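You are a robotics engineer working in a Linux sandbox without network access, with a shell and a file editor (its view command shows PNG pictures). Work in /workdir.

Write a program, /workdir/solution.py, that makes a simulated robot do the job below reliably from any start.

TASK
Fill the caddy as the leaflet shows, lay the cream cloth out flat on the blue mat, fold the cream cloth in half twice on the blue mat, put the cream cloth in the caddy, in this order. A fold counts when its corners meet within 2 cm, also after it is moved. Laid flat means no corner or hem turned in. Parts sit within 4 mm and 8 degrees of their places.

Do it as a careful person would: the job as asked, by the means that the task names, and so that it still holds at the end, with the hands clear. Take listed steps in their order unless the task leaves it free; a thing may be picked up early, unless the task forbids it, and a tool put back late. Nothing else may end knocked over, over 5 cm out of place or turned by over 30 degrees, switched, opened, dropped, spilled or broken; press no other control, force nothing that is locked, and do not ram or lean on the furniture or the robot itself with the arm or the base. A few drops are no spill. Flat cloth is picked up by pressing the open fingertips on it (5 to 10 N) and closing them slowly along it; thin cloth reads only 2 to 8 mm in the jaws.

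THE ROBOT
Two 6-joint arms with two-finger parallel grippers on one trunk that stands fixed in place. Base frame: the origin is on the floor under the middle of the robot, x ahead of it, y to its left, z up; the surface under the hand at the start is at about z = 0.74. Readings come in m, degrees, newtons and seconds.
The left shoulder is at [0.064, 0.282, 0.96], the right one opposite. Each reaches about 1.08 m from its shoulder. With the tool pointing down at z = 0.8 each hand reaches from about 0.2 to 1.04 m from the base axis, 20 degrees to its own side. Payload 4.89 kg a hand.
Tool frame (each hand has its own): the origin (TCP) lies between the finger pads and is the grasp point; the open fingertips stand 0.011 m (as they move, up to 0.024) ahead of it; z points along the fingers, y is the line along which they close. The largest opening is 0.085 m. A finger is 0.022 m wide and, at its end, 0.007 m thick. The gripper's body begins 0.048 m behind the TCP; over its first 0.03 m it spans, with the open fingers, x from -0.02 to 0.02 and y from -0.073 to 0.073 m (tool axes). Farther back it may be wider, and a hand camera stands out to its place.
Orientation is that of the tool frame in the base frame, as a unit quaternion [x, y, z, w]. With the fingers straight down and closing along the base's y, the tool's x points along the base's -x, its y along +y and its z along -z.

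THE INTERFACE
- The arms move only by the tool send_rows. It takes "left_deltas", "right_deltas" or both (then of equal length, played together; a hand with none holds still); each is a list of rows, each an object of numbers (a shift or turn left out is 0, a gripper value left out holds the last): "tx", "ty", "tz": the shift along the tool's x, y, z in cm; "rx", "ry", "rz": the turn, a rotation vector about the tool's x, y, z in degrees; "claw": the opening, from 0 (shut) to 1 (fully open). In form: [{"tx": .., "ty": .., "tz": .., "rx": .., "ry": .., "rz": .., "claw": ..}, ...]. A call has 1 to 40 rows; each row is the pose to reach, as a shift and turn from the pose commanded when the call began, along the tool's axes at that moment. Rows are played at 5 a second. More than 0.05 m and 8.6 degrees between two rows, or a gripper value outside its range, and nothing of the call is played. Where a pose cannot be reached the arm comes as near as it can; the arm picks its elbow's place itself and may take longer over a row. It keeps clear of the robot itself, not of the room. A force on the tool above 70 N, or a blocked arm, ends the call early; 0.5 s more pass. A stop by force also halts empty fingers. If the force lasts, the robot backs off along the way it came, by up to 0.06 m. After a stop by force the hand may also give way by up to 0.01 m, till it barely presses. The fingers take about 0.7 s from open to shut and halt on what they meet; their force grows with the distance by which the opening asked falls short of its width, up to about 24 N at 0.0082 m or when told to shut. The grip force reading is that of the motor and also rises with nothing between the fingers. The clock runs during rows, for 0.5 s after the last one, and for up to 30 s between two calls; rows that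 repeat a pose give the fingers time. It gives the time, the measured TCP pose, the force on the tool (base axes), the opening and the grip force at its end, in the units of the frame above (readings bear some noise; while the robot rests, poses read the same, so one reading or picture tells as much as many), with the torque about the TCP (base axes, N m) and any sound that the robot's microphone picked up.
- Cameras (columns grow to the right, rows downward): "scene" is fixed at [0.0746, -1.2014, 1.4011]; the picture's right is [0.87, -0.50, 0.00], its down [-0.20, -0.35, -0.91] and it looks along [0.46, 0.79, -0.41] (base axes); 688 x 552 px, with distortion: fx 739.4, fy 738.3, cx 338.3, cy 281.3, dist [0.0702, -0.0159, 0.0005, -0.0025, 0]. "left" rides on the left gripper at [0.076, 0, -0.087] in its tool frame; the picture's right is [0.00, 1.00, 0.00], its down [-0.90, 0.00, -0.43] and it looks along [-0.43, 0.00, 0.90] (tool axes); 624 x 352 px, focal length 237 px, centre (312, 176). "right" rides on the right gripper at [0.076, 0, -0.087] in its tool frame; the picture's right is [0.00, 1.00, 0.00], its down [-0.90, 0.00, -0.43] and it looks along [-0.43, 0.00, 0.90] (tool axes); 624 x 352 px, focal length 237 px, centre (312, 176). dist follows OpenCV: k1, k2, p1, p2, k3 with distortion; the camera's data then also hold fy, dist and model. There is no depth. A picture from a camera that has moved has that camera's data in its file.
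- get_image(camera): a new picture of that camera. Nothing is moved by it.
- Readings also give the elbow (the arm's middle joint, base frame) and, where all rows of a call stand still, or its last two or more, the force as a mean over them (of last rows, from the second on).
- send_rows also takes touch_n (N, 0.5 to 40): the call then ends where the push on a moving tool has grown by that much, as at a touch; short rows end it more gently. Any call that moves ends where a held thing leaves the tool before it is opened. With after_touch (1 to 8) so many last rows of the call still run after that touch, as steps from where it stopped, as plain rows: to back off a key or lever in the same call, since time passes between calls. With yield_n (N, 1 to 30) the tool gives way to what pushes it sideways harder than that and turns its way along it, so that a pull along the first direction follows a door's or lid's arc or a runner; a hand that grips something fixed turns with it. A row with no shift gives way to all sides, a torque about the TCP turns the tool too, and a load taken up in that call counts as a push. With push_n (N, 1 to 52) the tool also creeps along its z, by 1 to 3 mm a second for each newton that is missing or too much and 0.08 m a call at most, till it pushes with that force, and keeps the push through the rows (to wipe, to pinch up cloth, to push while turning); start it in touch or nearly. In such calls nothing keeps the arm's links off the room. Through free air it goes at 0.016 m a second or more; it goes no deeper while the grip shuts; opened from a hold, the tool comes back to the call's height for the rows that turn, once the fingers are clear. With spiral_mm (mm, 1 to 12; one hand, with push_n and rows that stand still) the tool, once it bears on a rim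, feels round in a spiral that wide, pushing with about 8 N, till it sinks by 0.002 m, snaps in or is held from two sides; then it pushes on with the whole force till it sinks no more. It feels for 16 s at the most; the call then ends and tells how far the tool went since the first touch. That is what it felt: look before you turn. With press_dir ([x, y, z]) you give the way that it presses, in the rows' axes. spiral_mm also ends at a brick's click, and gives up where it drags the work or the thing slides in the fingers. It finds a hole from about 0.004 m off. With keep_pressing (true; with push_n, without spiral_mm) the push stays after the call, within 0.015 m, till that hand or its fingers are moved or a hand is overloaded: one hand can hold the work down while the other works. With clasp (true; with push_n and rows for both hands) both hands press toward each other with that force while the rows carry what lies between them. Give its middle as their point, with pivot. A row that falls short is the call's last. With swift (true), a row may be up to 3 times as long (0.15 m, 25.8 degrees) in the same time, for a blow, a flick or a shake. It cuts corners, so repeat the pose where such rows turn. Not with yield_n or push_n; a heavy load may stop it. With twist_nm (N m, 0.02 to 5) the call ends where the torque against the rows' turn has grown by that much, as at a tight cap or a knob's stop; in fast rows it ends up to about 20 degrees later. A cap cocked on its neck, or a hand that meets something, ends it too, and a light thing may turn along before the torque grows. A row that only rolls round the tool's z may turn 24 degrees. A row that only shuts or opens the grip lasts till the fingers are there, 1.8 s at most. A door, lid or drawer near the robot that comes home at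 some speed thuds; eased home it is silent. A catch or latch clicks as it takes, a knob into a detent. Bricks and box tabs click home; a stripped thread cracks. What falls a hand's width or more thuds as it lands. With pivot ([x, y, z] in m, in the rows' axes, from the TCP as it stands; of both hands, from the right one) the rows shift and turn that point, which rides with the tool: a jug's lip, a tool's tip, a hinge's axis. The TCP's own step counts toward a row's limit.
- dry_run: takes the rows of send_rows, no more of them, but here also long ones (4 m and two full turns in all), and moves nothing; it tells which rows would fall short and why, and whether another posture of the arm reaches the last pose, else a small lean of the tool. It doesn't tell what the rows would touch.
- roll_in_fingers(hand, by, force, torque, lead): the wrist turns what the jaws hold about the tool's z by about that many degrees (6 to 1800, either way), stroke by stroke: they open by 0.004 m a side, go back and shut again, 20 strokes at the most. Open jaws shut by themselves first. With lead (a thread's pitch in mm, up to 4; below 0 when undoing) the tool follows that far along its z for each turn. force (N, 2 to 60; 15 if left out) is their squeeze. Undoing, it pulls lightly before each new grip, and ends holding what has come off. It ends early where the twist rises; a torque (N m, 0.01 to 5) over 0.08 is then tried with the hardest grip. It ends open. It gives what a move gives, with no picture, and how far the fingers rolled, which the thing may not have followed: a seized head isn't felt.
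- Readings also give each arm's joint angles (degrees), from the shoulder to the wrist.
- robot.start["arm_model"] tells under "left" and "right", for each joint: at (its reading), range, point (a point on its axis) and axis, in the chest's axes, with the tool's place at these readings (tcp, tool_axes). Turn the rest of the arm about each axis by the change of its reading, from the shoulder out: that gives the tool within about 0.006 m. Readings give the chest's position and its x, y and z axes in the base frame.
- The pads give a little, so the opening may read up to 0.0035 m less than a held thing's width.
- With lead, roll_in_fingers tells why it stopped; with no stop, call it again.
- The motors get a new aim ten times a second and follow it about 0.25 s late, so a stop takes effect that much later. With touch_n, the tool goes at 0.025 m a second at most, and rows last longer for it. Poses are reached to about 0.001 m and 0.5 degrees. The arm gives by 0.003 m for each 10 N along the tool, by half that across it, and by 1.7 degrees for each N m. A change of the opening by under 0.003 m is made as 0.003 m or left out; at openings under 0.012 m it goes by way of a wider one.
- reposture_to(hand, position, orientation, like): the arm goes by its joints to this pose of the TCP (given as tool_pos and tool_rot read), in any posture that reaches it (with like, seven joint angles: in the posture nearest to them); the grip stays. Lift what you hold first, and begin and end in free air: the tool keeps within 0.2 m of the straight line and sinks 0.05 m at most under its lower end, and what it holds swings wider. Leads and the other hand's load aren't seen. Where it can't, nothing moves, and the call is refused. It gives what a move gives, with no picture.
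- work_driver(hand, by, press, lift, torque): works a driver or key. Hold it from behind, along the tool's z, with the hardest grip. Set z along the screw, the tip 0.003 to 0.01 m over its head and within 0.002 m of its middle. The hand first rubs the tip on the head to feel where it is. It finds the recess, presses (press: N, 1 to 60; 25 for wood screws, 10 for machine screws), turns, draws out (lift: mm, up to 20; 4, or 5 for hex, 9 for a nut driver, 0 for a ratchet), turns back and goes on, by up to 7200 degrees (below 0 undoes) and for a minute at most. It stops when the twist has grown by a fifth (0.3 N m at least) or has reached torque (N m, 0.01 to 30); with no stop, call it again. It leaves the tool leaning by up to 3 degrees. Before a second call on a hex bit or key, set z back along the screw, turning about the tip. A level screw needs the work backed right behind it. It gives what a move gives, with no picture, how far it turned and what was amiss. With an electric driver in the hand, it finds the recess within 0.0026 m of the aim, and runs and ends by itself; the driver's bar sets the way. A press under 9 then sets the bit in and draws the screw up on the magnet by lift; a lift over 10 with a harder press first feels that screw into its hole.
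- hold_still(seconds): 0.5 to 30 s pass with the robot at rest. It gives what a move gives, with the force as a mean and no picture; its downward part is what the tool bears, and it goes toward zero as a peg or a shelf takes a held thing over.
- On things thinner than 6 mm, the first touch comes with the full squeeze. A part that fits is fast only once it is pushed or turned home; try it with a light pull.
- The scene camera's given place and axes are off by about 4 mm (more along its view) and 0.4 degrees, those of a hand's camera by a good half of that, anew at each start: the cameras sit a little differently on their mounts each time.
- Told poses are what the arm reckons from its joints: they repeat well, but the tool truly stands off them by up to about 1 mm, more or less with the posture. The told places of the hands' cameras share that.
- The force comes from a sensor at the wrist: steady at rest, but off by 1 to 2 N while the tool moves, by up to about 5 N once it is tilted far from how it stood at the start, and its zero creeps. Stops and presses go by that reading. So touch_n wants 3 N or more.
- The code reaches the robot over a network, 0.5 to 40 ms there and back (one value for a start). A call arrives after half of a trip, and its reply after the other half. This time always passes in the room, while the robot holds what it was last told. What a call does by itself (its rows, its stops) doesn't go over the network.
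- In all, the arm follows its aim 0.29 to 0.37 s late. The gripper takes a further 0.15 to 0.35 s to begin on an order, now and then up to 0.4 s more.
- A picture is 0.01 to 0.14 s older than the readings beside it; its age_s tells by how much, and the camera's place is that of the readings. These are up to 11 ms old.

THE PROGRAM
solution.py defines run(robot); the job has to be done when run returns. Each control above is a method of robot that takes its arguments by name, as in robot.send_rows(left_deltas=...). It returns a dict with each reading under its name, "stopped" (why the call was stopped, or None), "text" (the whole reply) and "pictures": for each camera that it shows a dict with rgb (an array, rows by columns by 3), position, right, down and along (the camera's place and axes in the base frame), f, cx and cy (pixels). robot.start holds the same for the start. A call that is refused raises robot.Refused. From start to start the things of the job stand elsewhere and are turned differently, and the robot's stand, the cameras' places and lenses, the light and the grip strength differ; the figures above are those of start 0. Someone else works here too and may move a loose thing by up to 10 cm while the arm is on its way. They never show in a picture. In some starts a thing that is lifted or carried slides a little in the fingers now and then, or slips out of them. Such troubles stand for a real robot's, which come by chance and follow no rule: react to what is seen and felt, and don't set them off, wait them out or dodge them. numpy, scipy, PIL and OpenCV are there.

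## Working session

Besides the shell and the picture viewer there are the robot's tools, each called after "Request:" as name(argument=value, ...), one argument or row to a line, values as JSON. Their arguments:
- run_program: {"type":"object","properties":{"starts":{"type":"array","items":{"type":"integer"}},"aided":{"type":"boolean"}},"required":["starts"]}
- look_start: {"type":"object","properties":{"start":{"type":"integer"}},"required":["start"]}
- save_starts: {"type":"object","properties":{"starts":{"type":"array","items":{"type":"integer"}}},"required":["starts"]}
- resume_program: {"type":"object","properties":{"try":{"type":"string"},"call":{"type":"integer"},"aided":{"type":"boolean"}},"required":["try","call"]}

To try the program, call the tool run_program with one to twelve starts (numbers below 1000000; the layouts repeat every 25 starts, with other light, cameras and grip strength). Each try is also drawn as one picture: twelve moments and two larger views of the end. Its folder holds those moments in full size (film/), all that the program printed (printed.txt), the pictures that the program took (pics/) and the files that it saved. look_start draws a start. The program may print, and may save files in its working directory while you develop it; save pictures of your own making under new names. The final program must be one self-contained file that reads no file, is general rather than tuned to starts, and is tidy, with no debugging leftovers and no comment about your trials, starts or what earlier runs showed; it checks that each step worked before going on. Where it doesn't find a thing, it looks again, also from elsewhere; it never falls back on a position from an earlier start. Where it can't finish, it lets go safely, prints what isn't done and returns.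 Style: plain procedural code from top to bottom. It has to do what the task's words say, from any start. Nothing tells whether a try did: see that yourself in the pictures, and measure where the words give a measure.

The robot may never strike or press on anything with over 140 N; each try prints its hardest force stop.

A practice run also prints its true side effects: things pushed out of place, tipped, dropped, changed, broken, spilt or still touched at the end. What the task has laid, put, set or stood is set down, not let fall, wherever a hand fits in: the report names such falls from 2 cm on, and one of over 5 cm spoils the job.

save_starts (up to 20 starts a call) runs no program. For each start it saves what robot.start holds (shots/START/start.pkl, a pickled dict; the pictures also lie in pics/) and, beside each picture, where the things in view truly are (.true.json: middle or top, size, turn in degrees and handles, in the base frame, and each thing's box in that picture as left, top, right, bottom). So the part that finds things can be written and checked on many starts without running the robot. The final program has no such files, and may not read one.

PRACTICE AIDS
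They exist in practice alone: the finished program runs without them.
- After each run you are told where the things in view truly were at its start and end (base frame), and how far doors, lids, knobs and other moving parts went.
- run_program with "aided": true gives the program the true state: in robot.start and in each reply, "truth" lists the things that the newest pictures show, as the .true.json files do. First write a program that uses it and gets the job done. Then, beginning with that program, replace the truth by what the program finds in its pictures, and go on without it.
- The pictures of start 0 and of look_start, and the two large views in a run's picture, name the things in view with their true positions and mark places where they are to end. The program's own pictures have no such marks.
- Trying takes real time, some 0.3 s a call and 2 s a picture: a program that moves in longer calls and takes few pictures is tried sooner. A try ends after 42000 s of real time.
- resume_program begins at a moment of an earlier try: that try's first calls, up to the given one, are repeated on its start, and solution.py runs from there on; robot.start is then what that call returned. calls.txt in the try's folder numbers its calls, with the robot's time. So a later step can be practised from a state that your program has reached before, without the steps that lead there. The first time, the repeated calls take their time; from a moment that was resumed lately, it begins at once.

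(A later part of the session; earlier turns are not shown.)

```bash
cd /workdir; cat src/60_cloth.py
```

```text
# ---------------------------------------------------------------- handling cloth

def fingertips(hand, tip, rot, opening):
    """The waypoint that sets the fingertips down on a place. The hand tilts in the pads' plane if it has to reach."""
    ways = []
    for tilt in (0, 5, -5, 10, -10, 15, -15, 20, -20, 25, -25, 30, -30, 35, -35):
        axes = rot * turn('y', tilt)
        place = tip - axes.apply(UP * ahead(opening)) + UP * 0.011 * abs(axes.apply((1, 0, 0))[2])
        ways.append((min(reach_left(hand, place, axes), 0.012), place, axes))
    return *max(ways, key=lambda way: way[0])[1:], opening


def tip_of(hand):
    tcp, axes = pose(hand)
    return tcp + axes.apply(UP * ahead(width(hand)))


def cloth_floor(xy):
    """The height of flat cloth under a fingertip at this place."""
    return 0.001 + (MAT_Z if on_mat(xy, 0.012) else TABLE_Z)


def press(spots, opening, force):
    """Presses fingertips on the cloth; spots gives a place and a rotation for each hand."""
    goals = {hand: fingertips(hand, at(xy, cloth_floor(xy)), rot, opening) for hand, (xy, rot) in spots.items()}
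    if min(clearance(place + rot.apply(hand_points(opening))) for place, rot, _ in goals.values()) < 0.003:
        raise Trouble('there is no room for the hands at the cloth')
    together({hand: (place + UP * 0.06, rot, opening) for hand, (place, rot, _) in goals.items()})
    play({hand: stay(hand, opening, 2) for hand in spots})
    move({hand: [(place + UP * rise, rot, opening) for rise in (0.012, 0.003)] for hand, (place, rot, _) in goals.items()})
    for _ in range(6):
        play({hand: stay(hand, opening) for hand in spots}, push_n=force)
        if all(reading(hand, 'contact_force')[2] > 0.6 * force for hand in spots):
            return
    raise Trouble('the fingertips did not meet the cloth')


def holds_cloth(hand):
    return 0.0004 < width(hand) < 0.014 and reading(hand, 'finger_force') > 1.5


def check_hold(hands):
    log('  hold?', [(width(h), reading(h, 'finger_force')) for h in hands])
    if not all(holds_cloth(hand) for hand in hands):
        raise Trouble('the cloth is not in the fingers')


def shut(hands):
    """Shuts the fingers and eases them off the ground, whose friction keeps them from gripping fully."""
    play({hand: stay(hand, 0, 1) for hand in hands})
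    log('  shut', [(width(h), reading(h, 'finger_force')) for h in hands])
    play({hand: [(pose(hand)[0] + UP * 0.003, pose(hand)[1], 0)] * 6 for hand in hands})
    check_hold(hands)


def pinch(spots):
    """Pinches up a ridge of cloth with each hand."""
    press(spots, PINCH, 7)
    play({hand: sum((stay(hand, opening, 1) for opening in (0.027, 0.020, 0.0135)), []) + stay(hand, 0.007, 4)
          for hand in spots}, push_n=7)
    shut(spots)


def drag(spots, shifts, force=4):
    """Presses shut fingertips on the cloth and draws them along, but never from the table against the mat's edge."""
    press({hand: (xy, fingertips(hand, at(xy + shifts[hand], TABLE_Z), rot, 0)[1]) for hand, (xy, rot) in spots.items()},
          0, force)
    goals = {}
    for hand in spots:
        way = np.linspace(0, 1, 30)[:, None] * at(shifts[hand], 0)
        blocked = on_mat(tip_of(hand) + way, 0.013) & ~on_mat(tip_of(hand), 0.009)
        goals[hand] = [(pose(hand)[0] + way[max(np.argmax(blocked) - 1, 0) if blocked.any() else -1], None, None)]
    move(goals, step=0.008, push_n=force)
    move({hand: [(pose(hand)[0] + UP * 0.04, None, None)] for hand in spots})


def side_by_side(x, y, z, spread, lean=0.0, opening=0.0):
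    """Waypoints for both hands, closing along x with their cameras outward."""
    return {hand: fingertips(hand, np.array([x, y + side * spread / 2, z]), turn('y', -lean) * down(-90 * side), opening)
            for hand, side in HANDS.items()}


def together(*stages, **options):
    """Takes the hands through stages, each of which holds a waypoint for each hand."""
    return move({hand: [stage[hand] for stage in stages] for hand in stages[0]}, **options)


def see_cloth(middle):
    """The cloth's outline from both hands' cameras."""
    views = side_by_side(middle[0], middle[1], 0.93, 0.2, opening=FULL_OPEN)
    move({hand: way_to(hand, *view) for hand, view in views.items()})
    outline = cloth_outline(*[look(hand) for hand in HANDS])
    if outline is None:
        raise Trouble('the cloth is not where it was')
    S['cloth'] = outline
    log('  cloth', area_of(outline), cloth_report(corners_of(outline)))
    return outline


# ---------------------------------------------------------------- laying the cloth flat

def stretch(outline):
    """Draws the far corners of a crumpled cloth away from the rest and from each other."""
    corners = corners_of(outline)
    x = corners[[0, 3], 0].mean() + CLOTH_SIZE[0]
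    y = S['mat'][1] - CLOTH_SIZE[1] / 2 if on_mat(corners[1:3], -0.02).all() else corners[1, 1] + 0.005
    goals = {'right': (x, y), 'left': (x, y + CLOTH_SIZE[1])}
    starts = {'right': corners[1], 'left': corners[2]}
    drag({hand: (starts[hand] - (0.014, 0.02 * side), down(-90 * side)) for hand, side in HANDS.items()},
         {hand: goals[hand] - starts[hand] for hand in HANDS}, 6)


def lay_out(outline):
    """Hangs the cloth from its far corners and draws it onto the mat."""
    inset = 0.045
    _, right, left, _ = corners_of(outline)
    along = unit(left - right)
    outward = np.array([along[1], -along[0]])
    spots, full = {}, CLOTH_SIZE[1] - 0.003
    for (hand, side), corner in zip(HANDS.items(), (left, right)):
        for margin in (0.024, 0.03, 0.018, 0.036, 0.042, 0.048, 0.054):
            spots[hand] = corner - outward * inset - along * side * margin, down(heading(outward) - 90 * side)
            if on_mat(spots[hand][0], 0.014) == on_mat(spots[hand][0], -0.006):
                break
        full -= margin
    pinch(spots)
    (x, y), spread = np.mean([tip_of(hand) for hand in HANDS], 0)[:2], np.linalg.norm(tip_of('left') - tip_of('right'))
    full = min(full, spread + 0.03)
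    hang, flap = CLOTH_SIZE[0] - inset - PINCH / 2, inset - PINCH / 2
    near, middle = S['mat'][:2] - (MAT_HALF[0] + 0.005, 0)
    together({hand: (pose(hand)[0] + UP * 0.03, None, 0) for hand in HANDS},
             side_by_side(x - 0.06, y, 0.77 + hang, min(spread, full)),
             side_by_side(near - 0.03, middle, 0.77 + hang, full), step=0.035)
    log('  hang', [(width(h), reading(h, 'finger_force')) for h in HANDS], cloth_report())
    end = near + hang + 0.01
    together(*[side_by_side(x, middle, z, full, lean) for x, z, lean in
               ((near - 0.02, MAT_Z + hang, 0), (end - 0.07, 0.805, 10), (end, 0.805, 25))], step=0.025)
    together(side_by_side(end - 0.025, middle, MAT_Z + flap, full, 25), side_by_side(end - 0.045, middle, 0.754, full, 10),
             step=0.01)
    move({hand: stay(hand, 0.03) + [(pose(hand)[0] + UP * 0.06, None, None)] for hand in HANDS})


def smooth(outline):
    """Draws the far corners outward, which opens the pinched ridges."""
    corners = corners_of(outline)
    spots, shifts, slack = {}, {}, CLOTH_SIZE[1] - (corners[2, 1] - corners[1, 1])
    for (hand, side), corner in zip(HANDS.items(), corners[[2, 1]]):
        edge = edge_at(outline, corner - (0.05, side * 0.022), np.array([1.0, 0]))
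        spots[hand] = edge - (0.012, 0), down(-90 * side)
        goal = np.clip(corners[[0, 3], 0].max() + CLOTH_SIZE[0] + 0.005, S['mat'][0] + 0.125, S['mat'][0] + 0.165)
        shifts[hand] = np.array([goal - edge[0], side * min(0.005 + slack / 2, 0.02)])
    drag(spots, shifts)


def is_flat(outline):
    corners = corners_of(outline)
    sides = np.linalg.norm(corners - np.roll(corners, 1, 0), axis=1)
    log('  sides', sides * 1000)
    return ((np.abs(sides - np.tile(CLOTH_SIZE[::-1], 2)) < 0.009).all() and on_mat(corners).all()
            and area_of(outline) > 0.92 * CLOTH_SIZE.prod())


def lay_flat(outline):
    if area_of(outline) < 0.65 * CLOTH_SIZE.prod():
        stretch(outline)
        outline = see_cloth(outline.mean(0) + (0.05, 0.04))
    lay_out(outline)
    outline = see_cloth(S['mat'])
    for _ in range(3):
        smooth(outline)
        outline = see_cloth(S['mat'])
        if is_flat(outline):
            break
    return outline


# ---------------------------------------------------------------- folding the cloth

def first_fold(outline):
    """Lifts the cloth by the line between its stripes and lays it down doubled, its near end just over the table's edge."""
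    corners = corners_of(outline)
    middle = corners.mean(0)
    along = unit(corners[1:3].mean(0) - middle)
    ends = [edge_at(outline, middle, sign * along) - sign * 0.018 * along for sign in (-1, 1)]
    hands = sorted(HANDS, key=lambda hand: reach_left(hand, at(ends[1], 0.8), down()))
    together({hand: fingertips(hand, at(end + (0, 0.1 * HANDS[hand]), 0.9), down(), PINCH) for hand, end in zip(hands, ends)})
    pinch({hand: (end, down(heading(along))) for hand, end in zip(hands, ends)})
    log('  mid', hands, cloth_report(), [tip_of(h) - S['mat'] for h in hands])
    hang, spread = (CLOTH_SIZE[1] - PINCH) / 2, np.linalg.norm(tip_of('left') - tip_of('right'))
    start = min(-0.1 - 0.6 * max(S['mat'][0] - 0.7, 0), S['mat'][1])
    end = start + hang + 0.02

    def crease_at(y, z, roll=0, opening=0.0):
        near = np.array([S['edge'] + 0.018 - OVERHANG, y, z])
        return {hand: fingertips(hand, tip, down(0, 0, roll), opening)
                for hand, tip in zip(hands, (near, near + turn('z', 1.5).apply((spread, 0, 0))))}

    together({hand: fingertips(hand, at(tip_of(hand), 0.76 + hang), down(), 0) for hand in hands},
             crease_at(start - 0.03, 0.76 + hang), step=0.03)
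    log('  hang', [(width(h), reading(h, 'finger_force')) for h in HANDS], cloth_report())
    together(crease_at(start - 0.01, MAT_Z + hang), crease_at(end - 0.05, 0.79, -15), crease_at(end, 0.753, -30), step=0.015)
    log('  laid', cloth_report())
    together(*[crease_at(y, z, -30, 0.015) for y, z in [(end, 0.753)] * 2 + [(end + 0.025, 0.785)]], step=0.015)
    together({hand: fingertips(hand, at(tip_of(hand) + (-0.02, 0.09 * side, 0), 0.86), down(), 0.015)
              for hand, side in HANDS.items()}, step=0.03)
    return see_cloth((S['edge'] + 0.125, end - hang / 2))


def flatwise(tips, z, lean, opening=0.0, yaw=0.0):
    """Waypoints that put the nearer finger's tip of one hand, or of the left and the right one, at their places."""
    ways = {}
    for (hand, tip), side in zip(tips.items(), (1, -1)):
        rot = turn('z', yaw) * turn('y', -lean) * turn('x', -6 * side * (len(tips) - 1)) * down(-90 * side)
        ways[hand] = at(tip, z) + rot.apply((0, side * opening / 2, -ahead(opening))), rot, opening
    return ways


def scoop(ys):
    """Takes the cloth's overhanging end by its faces, at a y for each hand. Gives the places of the fingertips."""
    def end_at(x, apart=0.0):
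        return {hand: np.array([S['edge'] + x, y + apart * HANDS[hand]]) for hand, y in ys.items()}

    together(flatwise(end_at(-0.05, 0.04), 0.84, 20, 0.07), *[flatwise(end_at(-0.03), z, SCOOP_LEAN, 0.07) for z in (0.76, 0.714)])
    together(*[flatwise(end_at(-0.003), 0.714, SCOOP_LEAN, 0.07)] * 2, step=0.012)
    if len(ys) == 1: look('right')  # DEV
    together(*[flatwise(end_at(x), z, SCOOP_LEAN, opening) for x, z, opening in
               [(-0.003, 0.732, 0.055), (-0.003, 0.748, 0.04)]
               + [(0.008, 0.749, opening) for opening in (0.04, 0.03, 0.02, 0.01, 0.006, 0.006, 0.006)]], step=0.008)
    play({hand: stay(hand, 0, 1) for hand in ys})
    log('  scooped', cloth_report())
    check_hold(ys)
    return end_at(0.008)


def second_fold(outline):
    """Turns the doubled cloth's overhanging end over onto its far end."""
    near, far = corners_of(outline)[:2]
    crease = edge_at(outline, near + (0.03, 0.08), np.array([0, 1.0]))
    grips = scoop({'left': crease[1] - 0.018, 'right': near[1] + 0.017})

    def turned_over(degrees, far):
        along = unit(far - near)
        fold, sweep = far - along * (CLOTH_SIZE[0] / 2 + 0.004), np.radians(degrees)
        tips = {hand: tip + along * ((fold - tip) @ along) * (1 - np.cos(sweep)) for hand, tip in grips.items()}
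        return flatwise(tips, 0.749 + 0.004 * degrees / 180 + 0.09 * np.sin(sweep), SCOOP_LEAN - 67 * degrees / 180)

    together(*[turned_over(degrees, far) for degrees in range(15, 151, 15)], step=0.02)
    seen = cloth_outline(look('right'))
    if seen is not None:
        far = seen[np.argmax(seen @ (1, -1) - (np.linalg.norm(seen - far, axis=1) > 0.03))]
    together(turned_over(165, far), turned_over(180, far), step=0.01)
    slip_off(HANDS)
    return see_cloth(far + (-0.07, 0.085))


def slip_off(hands, way=(1, 0, 0)):
    """Opens the fingers a little and draws them off the cloth's end."""
    shifts = [UP * 0.002] * 3 + [np.multiply(way, 0.02) + UP * rise for rise in (0.03, 0.07)]
    move({hand: [(pose(hand)[0] + shift, None, 0.015) for shift in shifts] for hand in hands}, step=0.015)


# ---------------------------------------------------------------- putting the cloth in the caddy

def gather(outline):
    """Pushes the middle of the folded cloth's far side together in the right hand, which so gets all its layers.

    Gives the heading of that side."""
    gap, inset = S['V1'], S['V2']
    _, right, left, _ = corners_of(outline)
    along = unit(left - right)
    outward = np.array([along[1], -along[0]])
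    edge = edge_at(outline, right + along * inset - outward * 0.05, outward)
    move({'left': way_to('left', np.array([0.56, left[1] + 0.38, 0.98]), down(), FULL_OPEN)})
    press({'right': (edge - outward * (gap / 2 - 0.005), turn('z', heading(outward)) * turn('y', 2) * down(90))}, gap, 7)
    tcp, axes = pose('right')
    play({'right': [(tcp - at(outward * (gap - opening) / 2, ahead(gap) - ahead(opening)), axes, opening)
                    for opening in np.r_[np.linspace(gap, 0.016, 7)[1:], 0.016, 0.016]]}, push_n=7)
    play({'right': stay('right', 0.016)}, push_n=2.5)
    shut(['right'])
    look('right')  # DEV
    log('  gathered', cloth_report())
    return heading(outward)


def stow(outline):
    """Swings the folded cloth round toward the caddy, draws it over the wall and lays it on the bin's floor."""
    yaw = gather(outline)
    place, rot = S['caddy']
    middle, inward = place + rot.apply(BIN_MIDDLE + (S['V2'] - 0.085, 0, 0)), heading(rot.apply((0, -1, 0)))

    def held_at(tip, yaw, lean=10, opening=0.0):
        return fingertips('right', tip, turn('z', yaw) * turn('y', lean) * down(90), opening)

    def over_bin(y, z, *how):
        return held_at(at(middle + rot.apply((0, y, 0)), z), inward, *how)

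    trail = np.array([0.085, 0, 0])
    axle = tip_of('right') - turn('z', yaw).apply(trail)
    radius = np.array([0, middle[0] - axle[0], 0])
    move({'right': [held_at(at(axle - turn('z', yaw).apply(radius) + turn('z', angle).apply(trail + radius), 0.757), angle)
                    for angle in np.linspace(yaw, inward, 10)[1:]]}, step=0.015)
    log('  turned', tip_of('right') - middle, cloth_report())
    before = rot.inv().apply(tip_of('right') - middle)[1]
    move({'right': [over_bin(min(y, before), z) for y, z in
                    ((0.2, 0.765), (0.16, 0.8), (0.1, 0.8), (0.03, 0.775), (-0.03, 0.76), (-0.045, 0.753))]}, step=0.015)
    check_hold(['right'])
    look('right')  # DEV
    log('  laid', cloth_report())
    move({'right': [over_bin(-0.045, 0.753, 10, 0.016)] * 2
          + [over_bin(-0.037 - opening / 2, 0.753, 0, opening) for opening in (0.026, 0.036, 0.046, 0.056, 0.056)]
          + [over_bin(-0.065, z, 0, 0.056) for z in (0.78, 0.82)]}, step=0.015)
    look_from('right', middle + (0.02, 0, 0.17), down(0, -20))
    log('  END', cloth_report())


def folds_in(outline):
    """How often the cloth has been folded neatly, by the size of its outline; None if it has no such shape."""
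    size = np.sort(cv2.minAreaRect(np.float32(outline))[1])
    log('  size', size * 1000, area_of(outline) / size.prod())
    if is_flat(outline):
        return 0
    for folds, neat in ((1, (0.175, 0.272)), (2, (0.151, 0.174))):
        if (np.abs(size - neat) < 0.012).all() and area_of(outline) > 0.85 * size.prod():
            return folds


def fold_and_stow():
    """Takes the cloth through its steps. After each, the cloth's outline tells which one is due."""
    steps, outline = [lay_flat, first_fold, second_fold, stow], None
    for _ in range(6):
        try:
            if outline is None:
                locate_cloth()
                outline = see_cloth(S['cloth'].mean(0) + (0.03, 0))
            folds = folds_in(outline)
            step = lay_flat if folds is None else steps[folds + 1]
            log('STEP', step.__name__)
            outline = step(outline)
            if step is stow:
                return
        except Trouble as trouble:
            log('TROUBLE', trouble, [pose(h)[0] for h in HANDS])
            free_hands()
            if step is stow: raise  # DEV
            outline = None
    raise Trouble('the cloth could not be folded and put away')
```

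```bash
cd /workdir; cat src/10_head.py src/35_findcloth.py src/40_motion.py
```

```text
"""Fills the ironing caddy, lays the cloth flat on the mat, folds it twice and puts it in the caddy."""
import re
from collections import namedtuple

import cv2
import numpy as np
from scipy.optimize import least_squares
from scipy.spatial.transform import Rotation as Rot

UP = np.array([0.0, 0.0, 1.0])
TABLE_Z, MAT_Z = 0.740, 0.744
MAT_HALF = np.array([0.18, 0.21])
CLOTH_SIZE = np.array([0.282, 0.340])
LEAFLET_HALF, LEAFLET_SLOPE = 0.21, np.array([0.45, 0.0, 0.893])
FULL_OPEN, PINCH, OVERHANG, SCOOP_LEAN = 0.085, 0.034, 0.014, 42
HANDS = {'left': 1, 'right': -1}

# The caddy, from the middle of its underside.
CADDY_HALF = np.array([0.15, 0.13])
RIM_Z, FLOOR_Z, PEG_Z = 0.035, 0.005, 0.0637
BIN_MIDDLE = np.array([-0.037, 0.0, FLOOR_Z])
BIN_HALF = np.array([0.107, 0.124])
HOLES = [((0.108, 0.094, RIM_Z), 0.022), ((0.108, 0.034, RIM_Z), 0.013), ((0.108, -0.028, RIM_Z), 0.018)]
PEG, PEG_RADIUS = np.array([0.111, -0.0914, 0.0]), 0.0153

# A part is a body of revolution made of convex pieces, each a list of (height, radius) in mm.
# grip: height of the TCP on it; seat: its foot's place in the caddy; mouth: the height at which it enters.
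Part = namedtuple('Part', 'name colours pieces height radius grip seat mouth')
PARTS = BOTTLE, STICK, BRUSH, ROLL, STOPPER = [
    Part('starch bottle', ('blue', 'white'),
         [[(0, 20.7), (84.8, 20.8), (89.8, 19.2), (100, 12)], [(104, 13.3), (124.5, 13.3), (126, 12)]],
         0.126, 0.021, 0.084, (0.108, 0.094, FLOOR_Z), RIM_Z),
    Part('stain stick', ('yellow',), [[(0, 10), (1.8, 11.7), (63, 11.7)], [(63, 12.2), (90.7, 12.2), (92.2, 10.7)]],
         0.092, 0.012, 0.075, (0.108, 0.034, FLOOR_Z), RIM_Z),
    Part('clothes brush', ('brown', 'dark'),
         [[(0, 13), (3.6, 16.5), (32, 16.5), (45, 11.7)], [(45, 11.7), (62, 11.7)],
          [(62, 11.7), (72.6, 17.8), (81.8, 17.8)], [(81.8, 17.2), (105.6, 20.4)]],
         0.106, 0.020, 0.085, (0.108, -0.028, FLOOR_Z), RIM_Z),
    Part('lint roll', ('green',), [[(0, 23), (100, 23)], [(99.5, 16), (99.6, 16)]],
         0.100, 0.023, 0.080, PEG + UP * FLOOR_Z, PEG_Z),
    Part('stopper', ('orange',), [[(0, 14), (14, 14)], [(14, 23.5), (23.5, 23.5), (25, 22)]],
         0.025, 0.0235, 0.036, PEG + UP * (FLOOR_Z + 0.086), FLOOR_Z + 0.100),
]
ROLL_GRIP = 0.0405  # The roll is a soft tube: squeezed harder than to this opening, it no longer fits its peg.

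# Means and spreads of log(red/green), log(blue/green) and log brightness relative to the table's.
COLOURS = {
    'table': ((0.42, -0.10, 0.0), (0.07, 0.07, 0.45)),
    'mat': ((-0.20, 0.18, 0.0), (0.06, 0.06, 0.45)),
    'cloth': ((0.05, -0.17, 0.6), (0.05, 0.05, 0.40)),
    'white': ((0.02, -0.06, 0.7), (0.05, 0.05, 0.40)),
    'dark': ((0.02, -0.05, -0.8), (0.07, 0.09, 0.55)),
    'blue': ((-0.50, 0.40, -0.2), (0.13, 0.10, 0.45)),
    'yellow': ((0.26, -1.35, -0.1), (0.10, 0.38, 0.50)),
    'brown': ((0.47, -0.46, -0.7), (0.10, 0.13, 0.40)),
    'green': ((-0.37, -0.30, -0.1), (0.10, 0.10, 0.60)),
    'orange': ((0.70, -0.80, 0.1), (0.12, 0.20, 0.45)),
}

# What the program has learnt so far: the robot, its last reply, the cameras' corrections, mat and caddy.
S = {}


class Trouble(Exception):
    """A step did not work; the message says how."""


# ---------------------------------------------------------------- geometry

def unit(v):
    v = np.asarray(v, float)
    return v / np.linalg.norm(v)


def at(xy, z):
    return np.array([xy[0], xy[1], z], float)


def turn(axis, degrees):
    return Rot.from_euler(axis, degrees, degrees=True)


def down(yaw=0.0, lean=0.0, roll=0.0):
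    """Fingers down, closing along y; lean points them toward +x, roll toward +y, then yaw turns all that."""
    return turn('z', yaw) * turn('x', roll) * turn('y', 180 - lean)


def ahead(opening):
    """How far the fingertips stand ahead of the TCP."""
    return 0.024 - 0.013 * (opening / FULL_OPEN) ** 2.6


def heading(v):
    return np.degrees(np.arctan2(v[1], v[0]))


def grid(*axes):
    return np.stack(np.meshgrid(*axes, indexing='ij'), -1)




# ---------------------------------------------------------------- finding the cloth

def cloth_outline(*pics):
    """The outline of the cloth on the table and the mat, as points a millimetre apart; None if it isn't seen.

    Each place is judged from the nearest camera that sees it."""
    points = S['mat'] + grid(np.arange(-0.215, 0.3, 0.001), np.arange(-0.23, 0.62, 0.001), [0.001])[:, :, 0]
    covers, distances = [], []
    for pic in pics:
        uv = project(pic, points)
        maps = {name: sample(values * pic['clear'], uv) for name, values in pic['maps'].items()}
        stripes = maps['table'] + maps['orange'] + maps['brown'] + 0.5 * maps['white']
        covers.append(maps['cloth'] + stripes * on_mat(points, -0.003))
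        distances.append(np.linalg.norm(points - pic['position'], axis=-1) + (sample(pic['clear'], uv) < 0.99))
    cover = np.choose(np.argmin(distances, 0), covers)
    mask = cv2.morphologyEx(np.uint8(cover > 0.5), cv2.MORPH_OPEN, np.ones((3, 3)))
    mask = cv2.morphologyEx(mask, cv2.MORPH_CLOSE, cv2.getStructuringElement(cv2.MORPH_ELLIPSE, (25, 25)))
    contours, _ = cv2.findContours(mask, cv2.RETR_EXTERNAL, cv2.CHAIN_APPROX_NONE)
    contour = max(contours, key=cv2.contourArea, default=None)
    if contour is None or cv2.contourArea(contour) < 5000:
        return None
    return points[contour[:, 0, 1], contour[:, 0, 0], :2]


def area_of(outline):
    return cv2.contourArea(np.float32(outline))


def corners_of(outline):
    """The near right, far right, far left and near left corner of an outline."""
    slant = (cv2.minAreaRect(np.float32(outline))[2] + 45) % 90 - 45
    diagonals = turn('z', slant).apply([(-1, -1, 0), (1, -1, 0), (1, 1, 0), (-1, 1, 0)])[:, :2]
    return np.array([outline[reach > reach.max() - 0.0008].mean(0) for reach in diagonals @ outline.T])


def edge_at(outline, point, direction):
    """The outermost place at which a line from a point in some direction meets the outline."""
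    along, across = (outline - point) @ direction, (outline - point) @ (-direction[1], direction[0])
    return point + direction * along[np.abs(across) < max(0.003, np.abs(across).min() + 0.001)].max()


# ---------------------------------------------------------------- moving

def reading(hand, name):
    return np.array(S['now'][f'{hand}_{name}'], float)


def pose(hand):
    return reading(hand, 'tool_pos'), Rot.from_quat(reading(hand, 'tool_rot'))


def width(hand):
    return float(reading(hand, 'gripper_width'))


def play(paths, **options):
    """Plays rows of (place, rotation, opening) for one or both hands. Tells whether it ended on a touch."""
    first, count = 0, max(len(path) for path in paths.values())
    while first < count:
        for hand, path in paths.items():
            tcp, axes = pose(hand)
            options[hand + '_deltas'] = rows = []
            for k in range(first, min(first + 40, count)):
                place, rot, opening = path[min(k, len(path) - 1)]
                place = within_reach(hand, place, rot, 0)
                numbers = *axes.inv().apply(place - tcp) * 100, *(axes.inv() * rot).as_rotvec(degrees=True)
                rows.append(dict(zip(('tx', 'ty', 'tz', 'rx', 'ry', 'rz'), map(float, numbers))))
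                if opening is not None:
                    rows[-1]['claw'] = float(np.clip(opening / FULL_OPEN, 0, 1))
        try:
            S['now'] = S['robot'].send_rows(**options)
        except S['robot'].Refused as refusal:
            raise Trouble(f'a move was refused: {refusal}')
        stopped = S['now']['stopped']
        if stopped and 'as much as was asked' in stopped:
            return True
        if stopped and 'left the tool' in stopped and 'held' not in S:  # Cloth that settles in the fingers does this too.
            log('  SETTLED', stopped, [(width(h), reading(h, 'finger_force')) for h in paths])
            first += max(int(re.search(r'row (\d+)|$', stopped).group(1) or 40) - 2, 1)
        elif stopped:
            raise Trouble(stopped)
        else:
            first += 40
    return False


def move(goals, step=0.045, **options):
    """Takes one or both hands along straight lines through lists of (place, rotation, opening).

    None keeps a value. Tells whether the move ended on a touch."""
    paths = {hand: [(*pose(hand), None)] for hand in goals}
    for k in range(max(len(way) for way in goals.values())):
        legs = {}
        for hand, way in goals.items():
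            (start, before, _), (place, rot, opening) = paths[hand][-1], way[min(k, len(way) - 1)]
            turns = [(down().inv() * r).as_rotvec(degrees=True) for r in (before, before if rot is None else rot)]
            legs[hand] = np.array([start, start if place is None else place]), np.array(turns), opening
        count = 1 + int(max(max(np.linalg.norm(places[1] - places[0]) / step, np.linalg.norm(turns[1] - turns[0]) / 8)
                            for places, turns, _ in legs.values()))
        for hand, (places, turns, opening) in legs.items():
            paths[hand] += [(place, down() * Rot.from_rotvec(twist, degrees=True), opening) for place, twist
                            in zip(np.linspace(*places, count + 1)[1:], np.linspace(*turns, count + 1)[1:])]
    if play({hand: path[1:] for hand, path in paths.items()}, **options):
        return True
    for hand, path in paths.items():
        miss = (pose(hand)[0] - path[-1][0])[:2 if 'push_n' in options else 3]
        if np.linalg.norm(miss) > 0.012:
            log('short', hand, miss, ' '.join(l for l in S['now']['text'].splitlines() if not l.startswith(('left_','right_','chest','time')) or 'joint' in l)[:700])
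            raise Trouble(f'the {hand} hand fell short of its goal')
    return False


def stay(hand, opening, rows=3):
    return [(*pose(hand), opening)] * rows


def way_to(hand, place, rot, opening, height=0.94):
    """Waypoints that lead up, across in front of the leaflet, and down to a pose."""
    start = pose(hand)[0]
    if np.linalg.norm((place - start)[:2]) < 0.02 and (pose(hand)[1].inv() * rot).magnitude() < 0.1:
        return [(place, rot, opening)]
    first, last = (at(p, max(p[2], height)) for p in (start, place))
    front = S['mat'][0] + 0.16 if 'mat' in S else np.inf
    before, after = (np.minimum(p, (front, np.inf, np.inf)) for p in (first, last))
    return [(first, None, None), (before, None, opening), (after, rot, opening), (last, rot, opening),
            (place, rot, opening)]


def send(hand, place, rot, opening=FULL_OPEN):
    """Takes a hand to a pose and the other one out of its way."""
    other = 'left' if hand == 'right' else 'right'
    goals = {hand: way_to(hand, place, rot, opening)}
    side = HANDS[other]
    if side * (pose(other)[0][1] - place[1]) < 0.33 or pose(other)[0][2] < 0.92:
        y = side * max(side * pose(other)[0][1], side * place[1] + 0.36)
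        goals[other] = way_to(other, np.array([0.56, np.clip(y, -0.62, 0.52), 0.98]), down(), FULL_OPEN)
    move(goals)


def look(hand):
    reply = S['robot'].get_image(camera=hand)
    dump(hand, reply)  # DEV
    return prepared(reply['pictures'][hand], width(hand), S['mount'][hand])


def look_from(hand, place, rot):
    send(hand, within_reach(hand, place, rot), rot)
    return look(hand)


def reach_left(hand, place, rot):
    """By how much the arm could stretch further at this pose; below 0 where it is out of reach."""
    side, fingers = HANDS[hand], rot.apply(UP)
    wrist = place - 0.242 * fingers - (0.06, 0.42 * side, 0.96)
    bearing = np.arctan2(wrist[1], wrist[0]) + side * np.arcsin(0.133 / max(np.hypot(*wrist[:2]), 0.14))
    across = np.array([-np.sin(bearing), np.cos(bearing), 0])
    return 0.817 - np.linalg.norm(wrist - across * (wrist @ across) - 0.1 * unit(np.cross(fingers, across)))


def within_reach(hand, place, rot, spare=0.008):
    """The place, drawn in toward the arm as far as it has to be."""
    for _ in range(10):
        lack = spare - reach_left(hand, place, rot)
        if lack <= 0:
            break
        place = place - (lack + 0.0005) * unit(at(place[:2] - (0.06, 0.42 * HANDS[hand]), 0))
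    return place


def hand_points(opening):
    """Points on the outside of the fingers, the gripper's body and the camera, in the tool's axes."""
    half = opening / 2
    flank = [(half, ahead(opening)), (half + 0.008, ahead(opening)), (half + 0.016, -0.015), (half + 0.03, -0.035),
             (0.073, -0.05), (0.06, -0.09)]
    return np.array([(x, side * y, z) for side in (-1, 1) for x in (-0.011, 0.011) for y, z in flank]
                    + [(x, 0, z) for x in (-0.04, 0.04) for z in (-0.08, -0.14, -0.2)]
                    + [(x, y, z) for x, z in ((0.06, -0.08), (0.095, -0.075)) for y in (-0.025, 0, 0.025)])


def clearance(points, skip=None):
    """How far the nearest of the points is from the leaflet, the caddy, a heap of cloth and the parts but skip."""
    points = points.reshape(-1, 3)
    place, rot = S['caddy']
    local = rot.inv().apply(points - place)
    outside = (np.abs(local[:, :2]) - CADDY_HALF).max(1)
    inside = (BIN_HALF - np.abs(local - BIN_MIDDLE)[:, :2]).min(1)
    gaps = [from_leaflet(points), np.max([outside, inside, local[:, 2] - RIM_Z], 0).min()]
    if S['filled'] < len(PARTS) and area_of(S['cloth']) < 0.7 * CLOTH_SIZE.prod():
        low, high = at(S['cloth'].min(0), 0), at(S['cloth'].max(0), TABLE_Z + 0.05)
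        gaps.append(np.maximum(low - points, points - high).max(1).min())
    for part in PARTS:
        if part is not skip and part.name in S['parts']:
            place, rot = S['parts'][part.name]
            x, y, z = rot.inv().apply(points - place).T
            gaps.append(np.max([np.hypot(x, y) - part.radius, z - part.height, -z], 0).min())
    return min(gaps)
```

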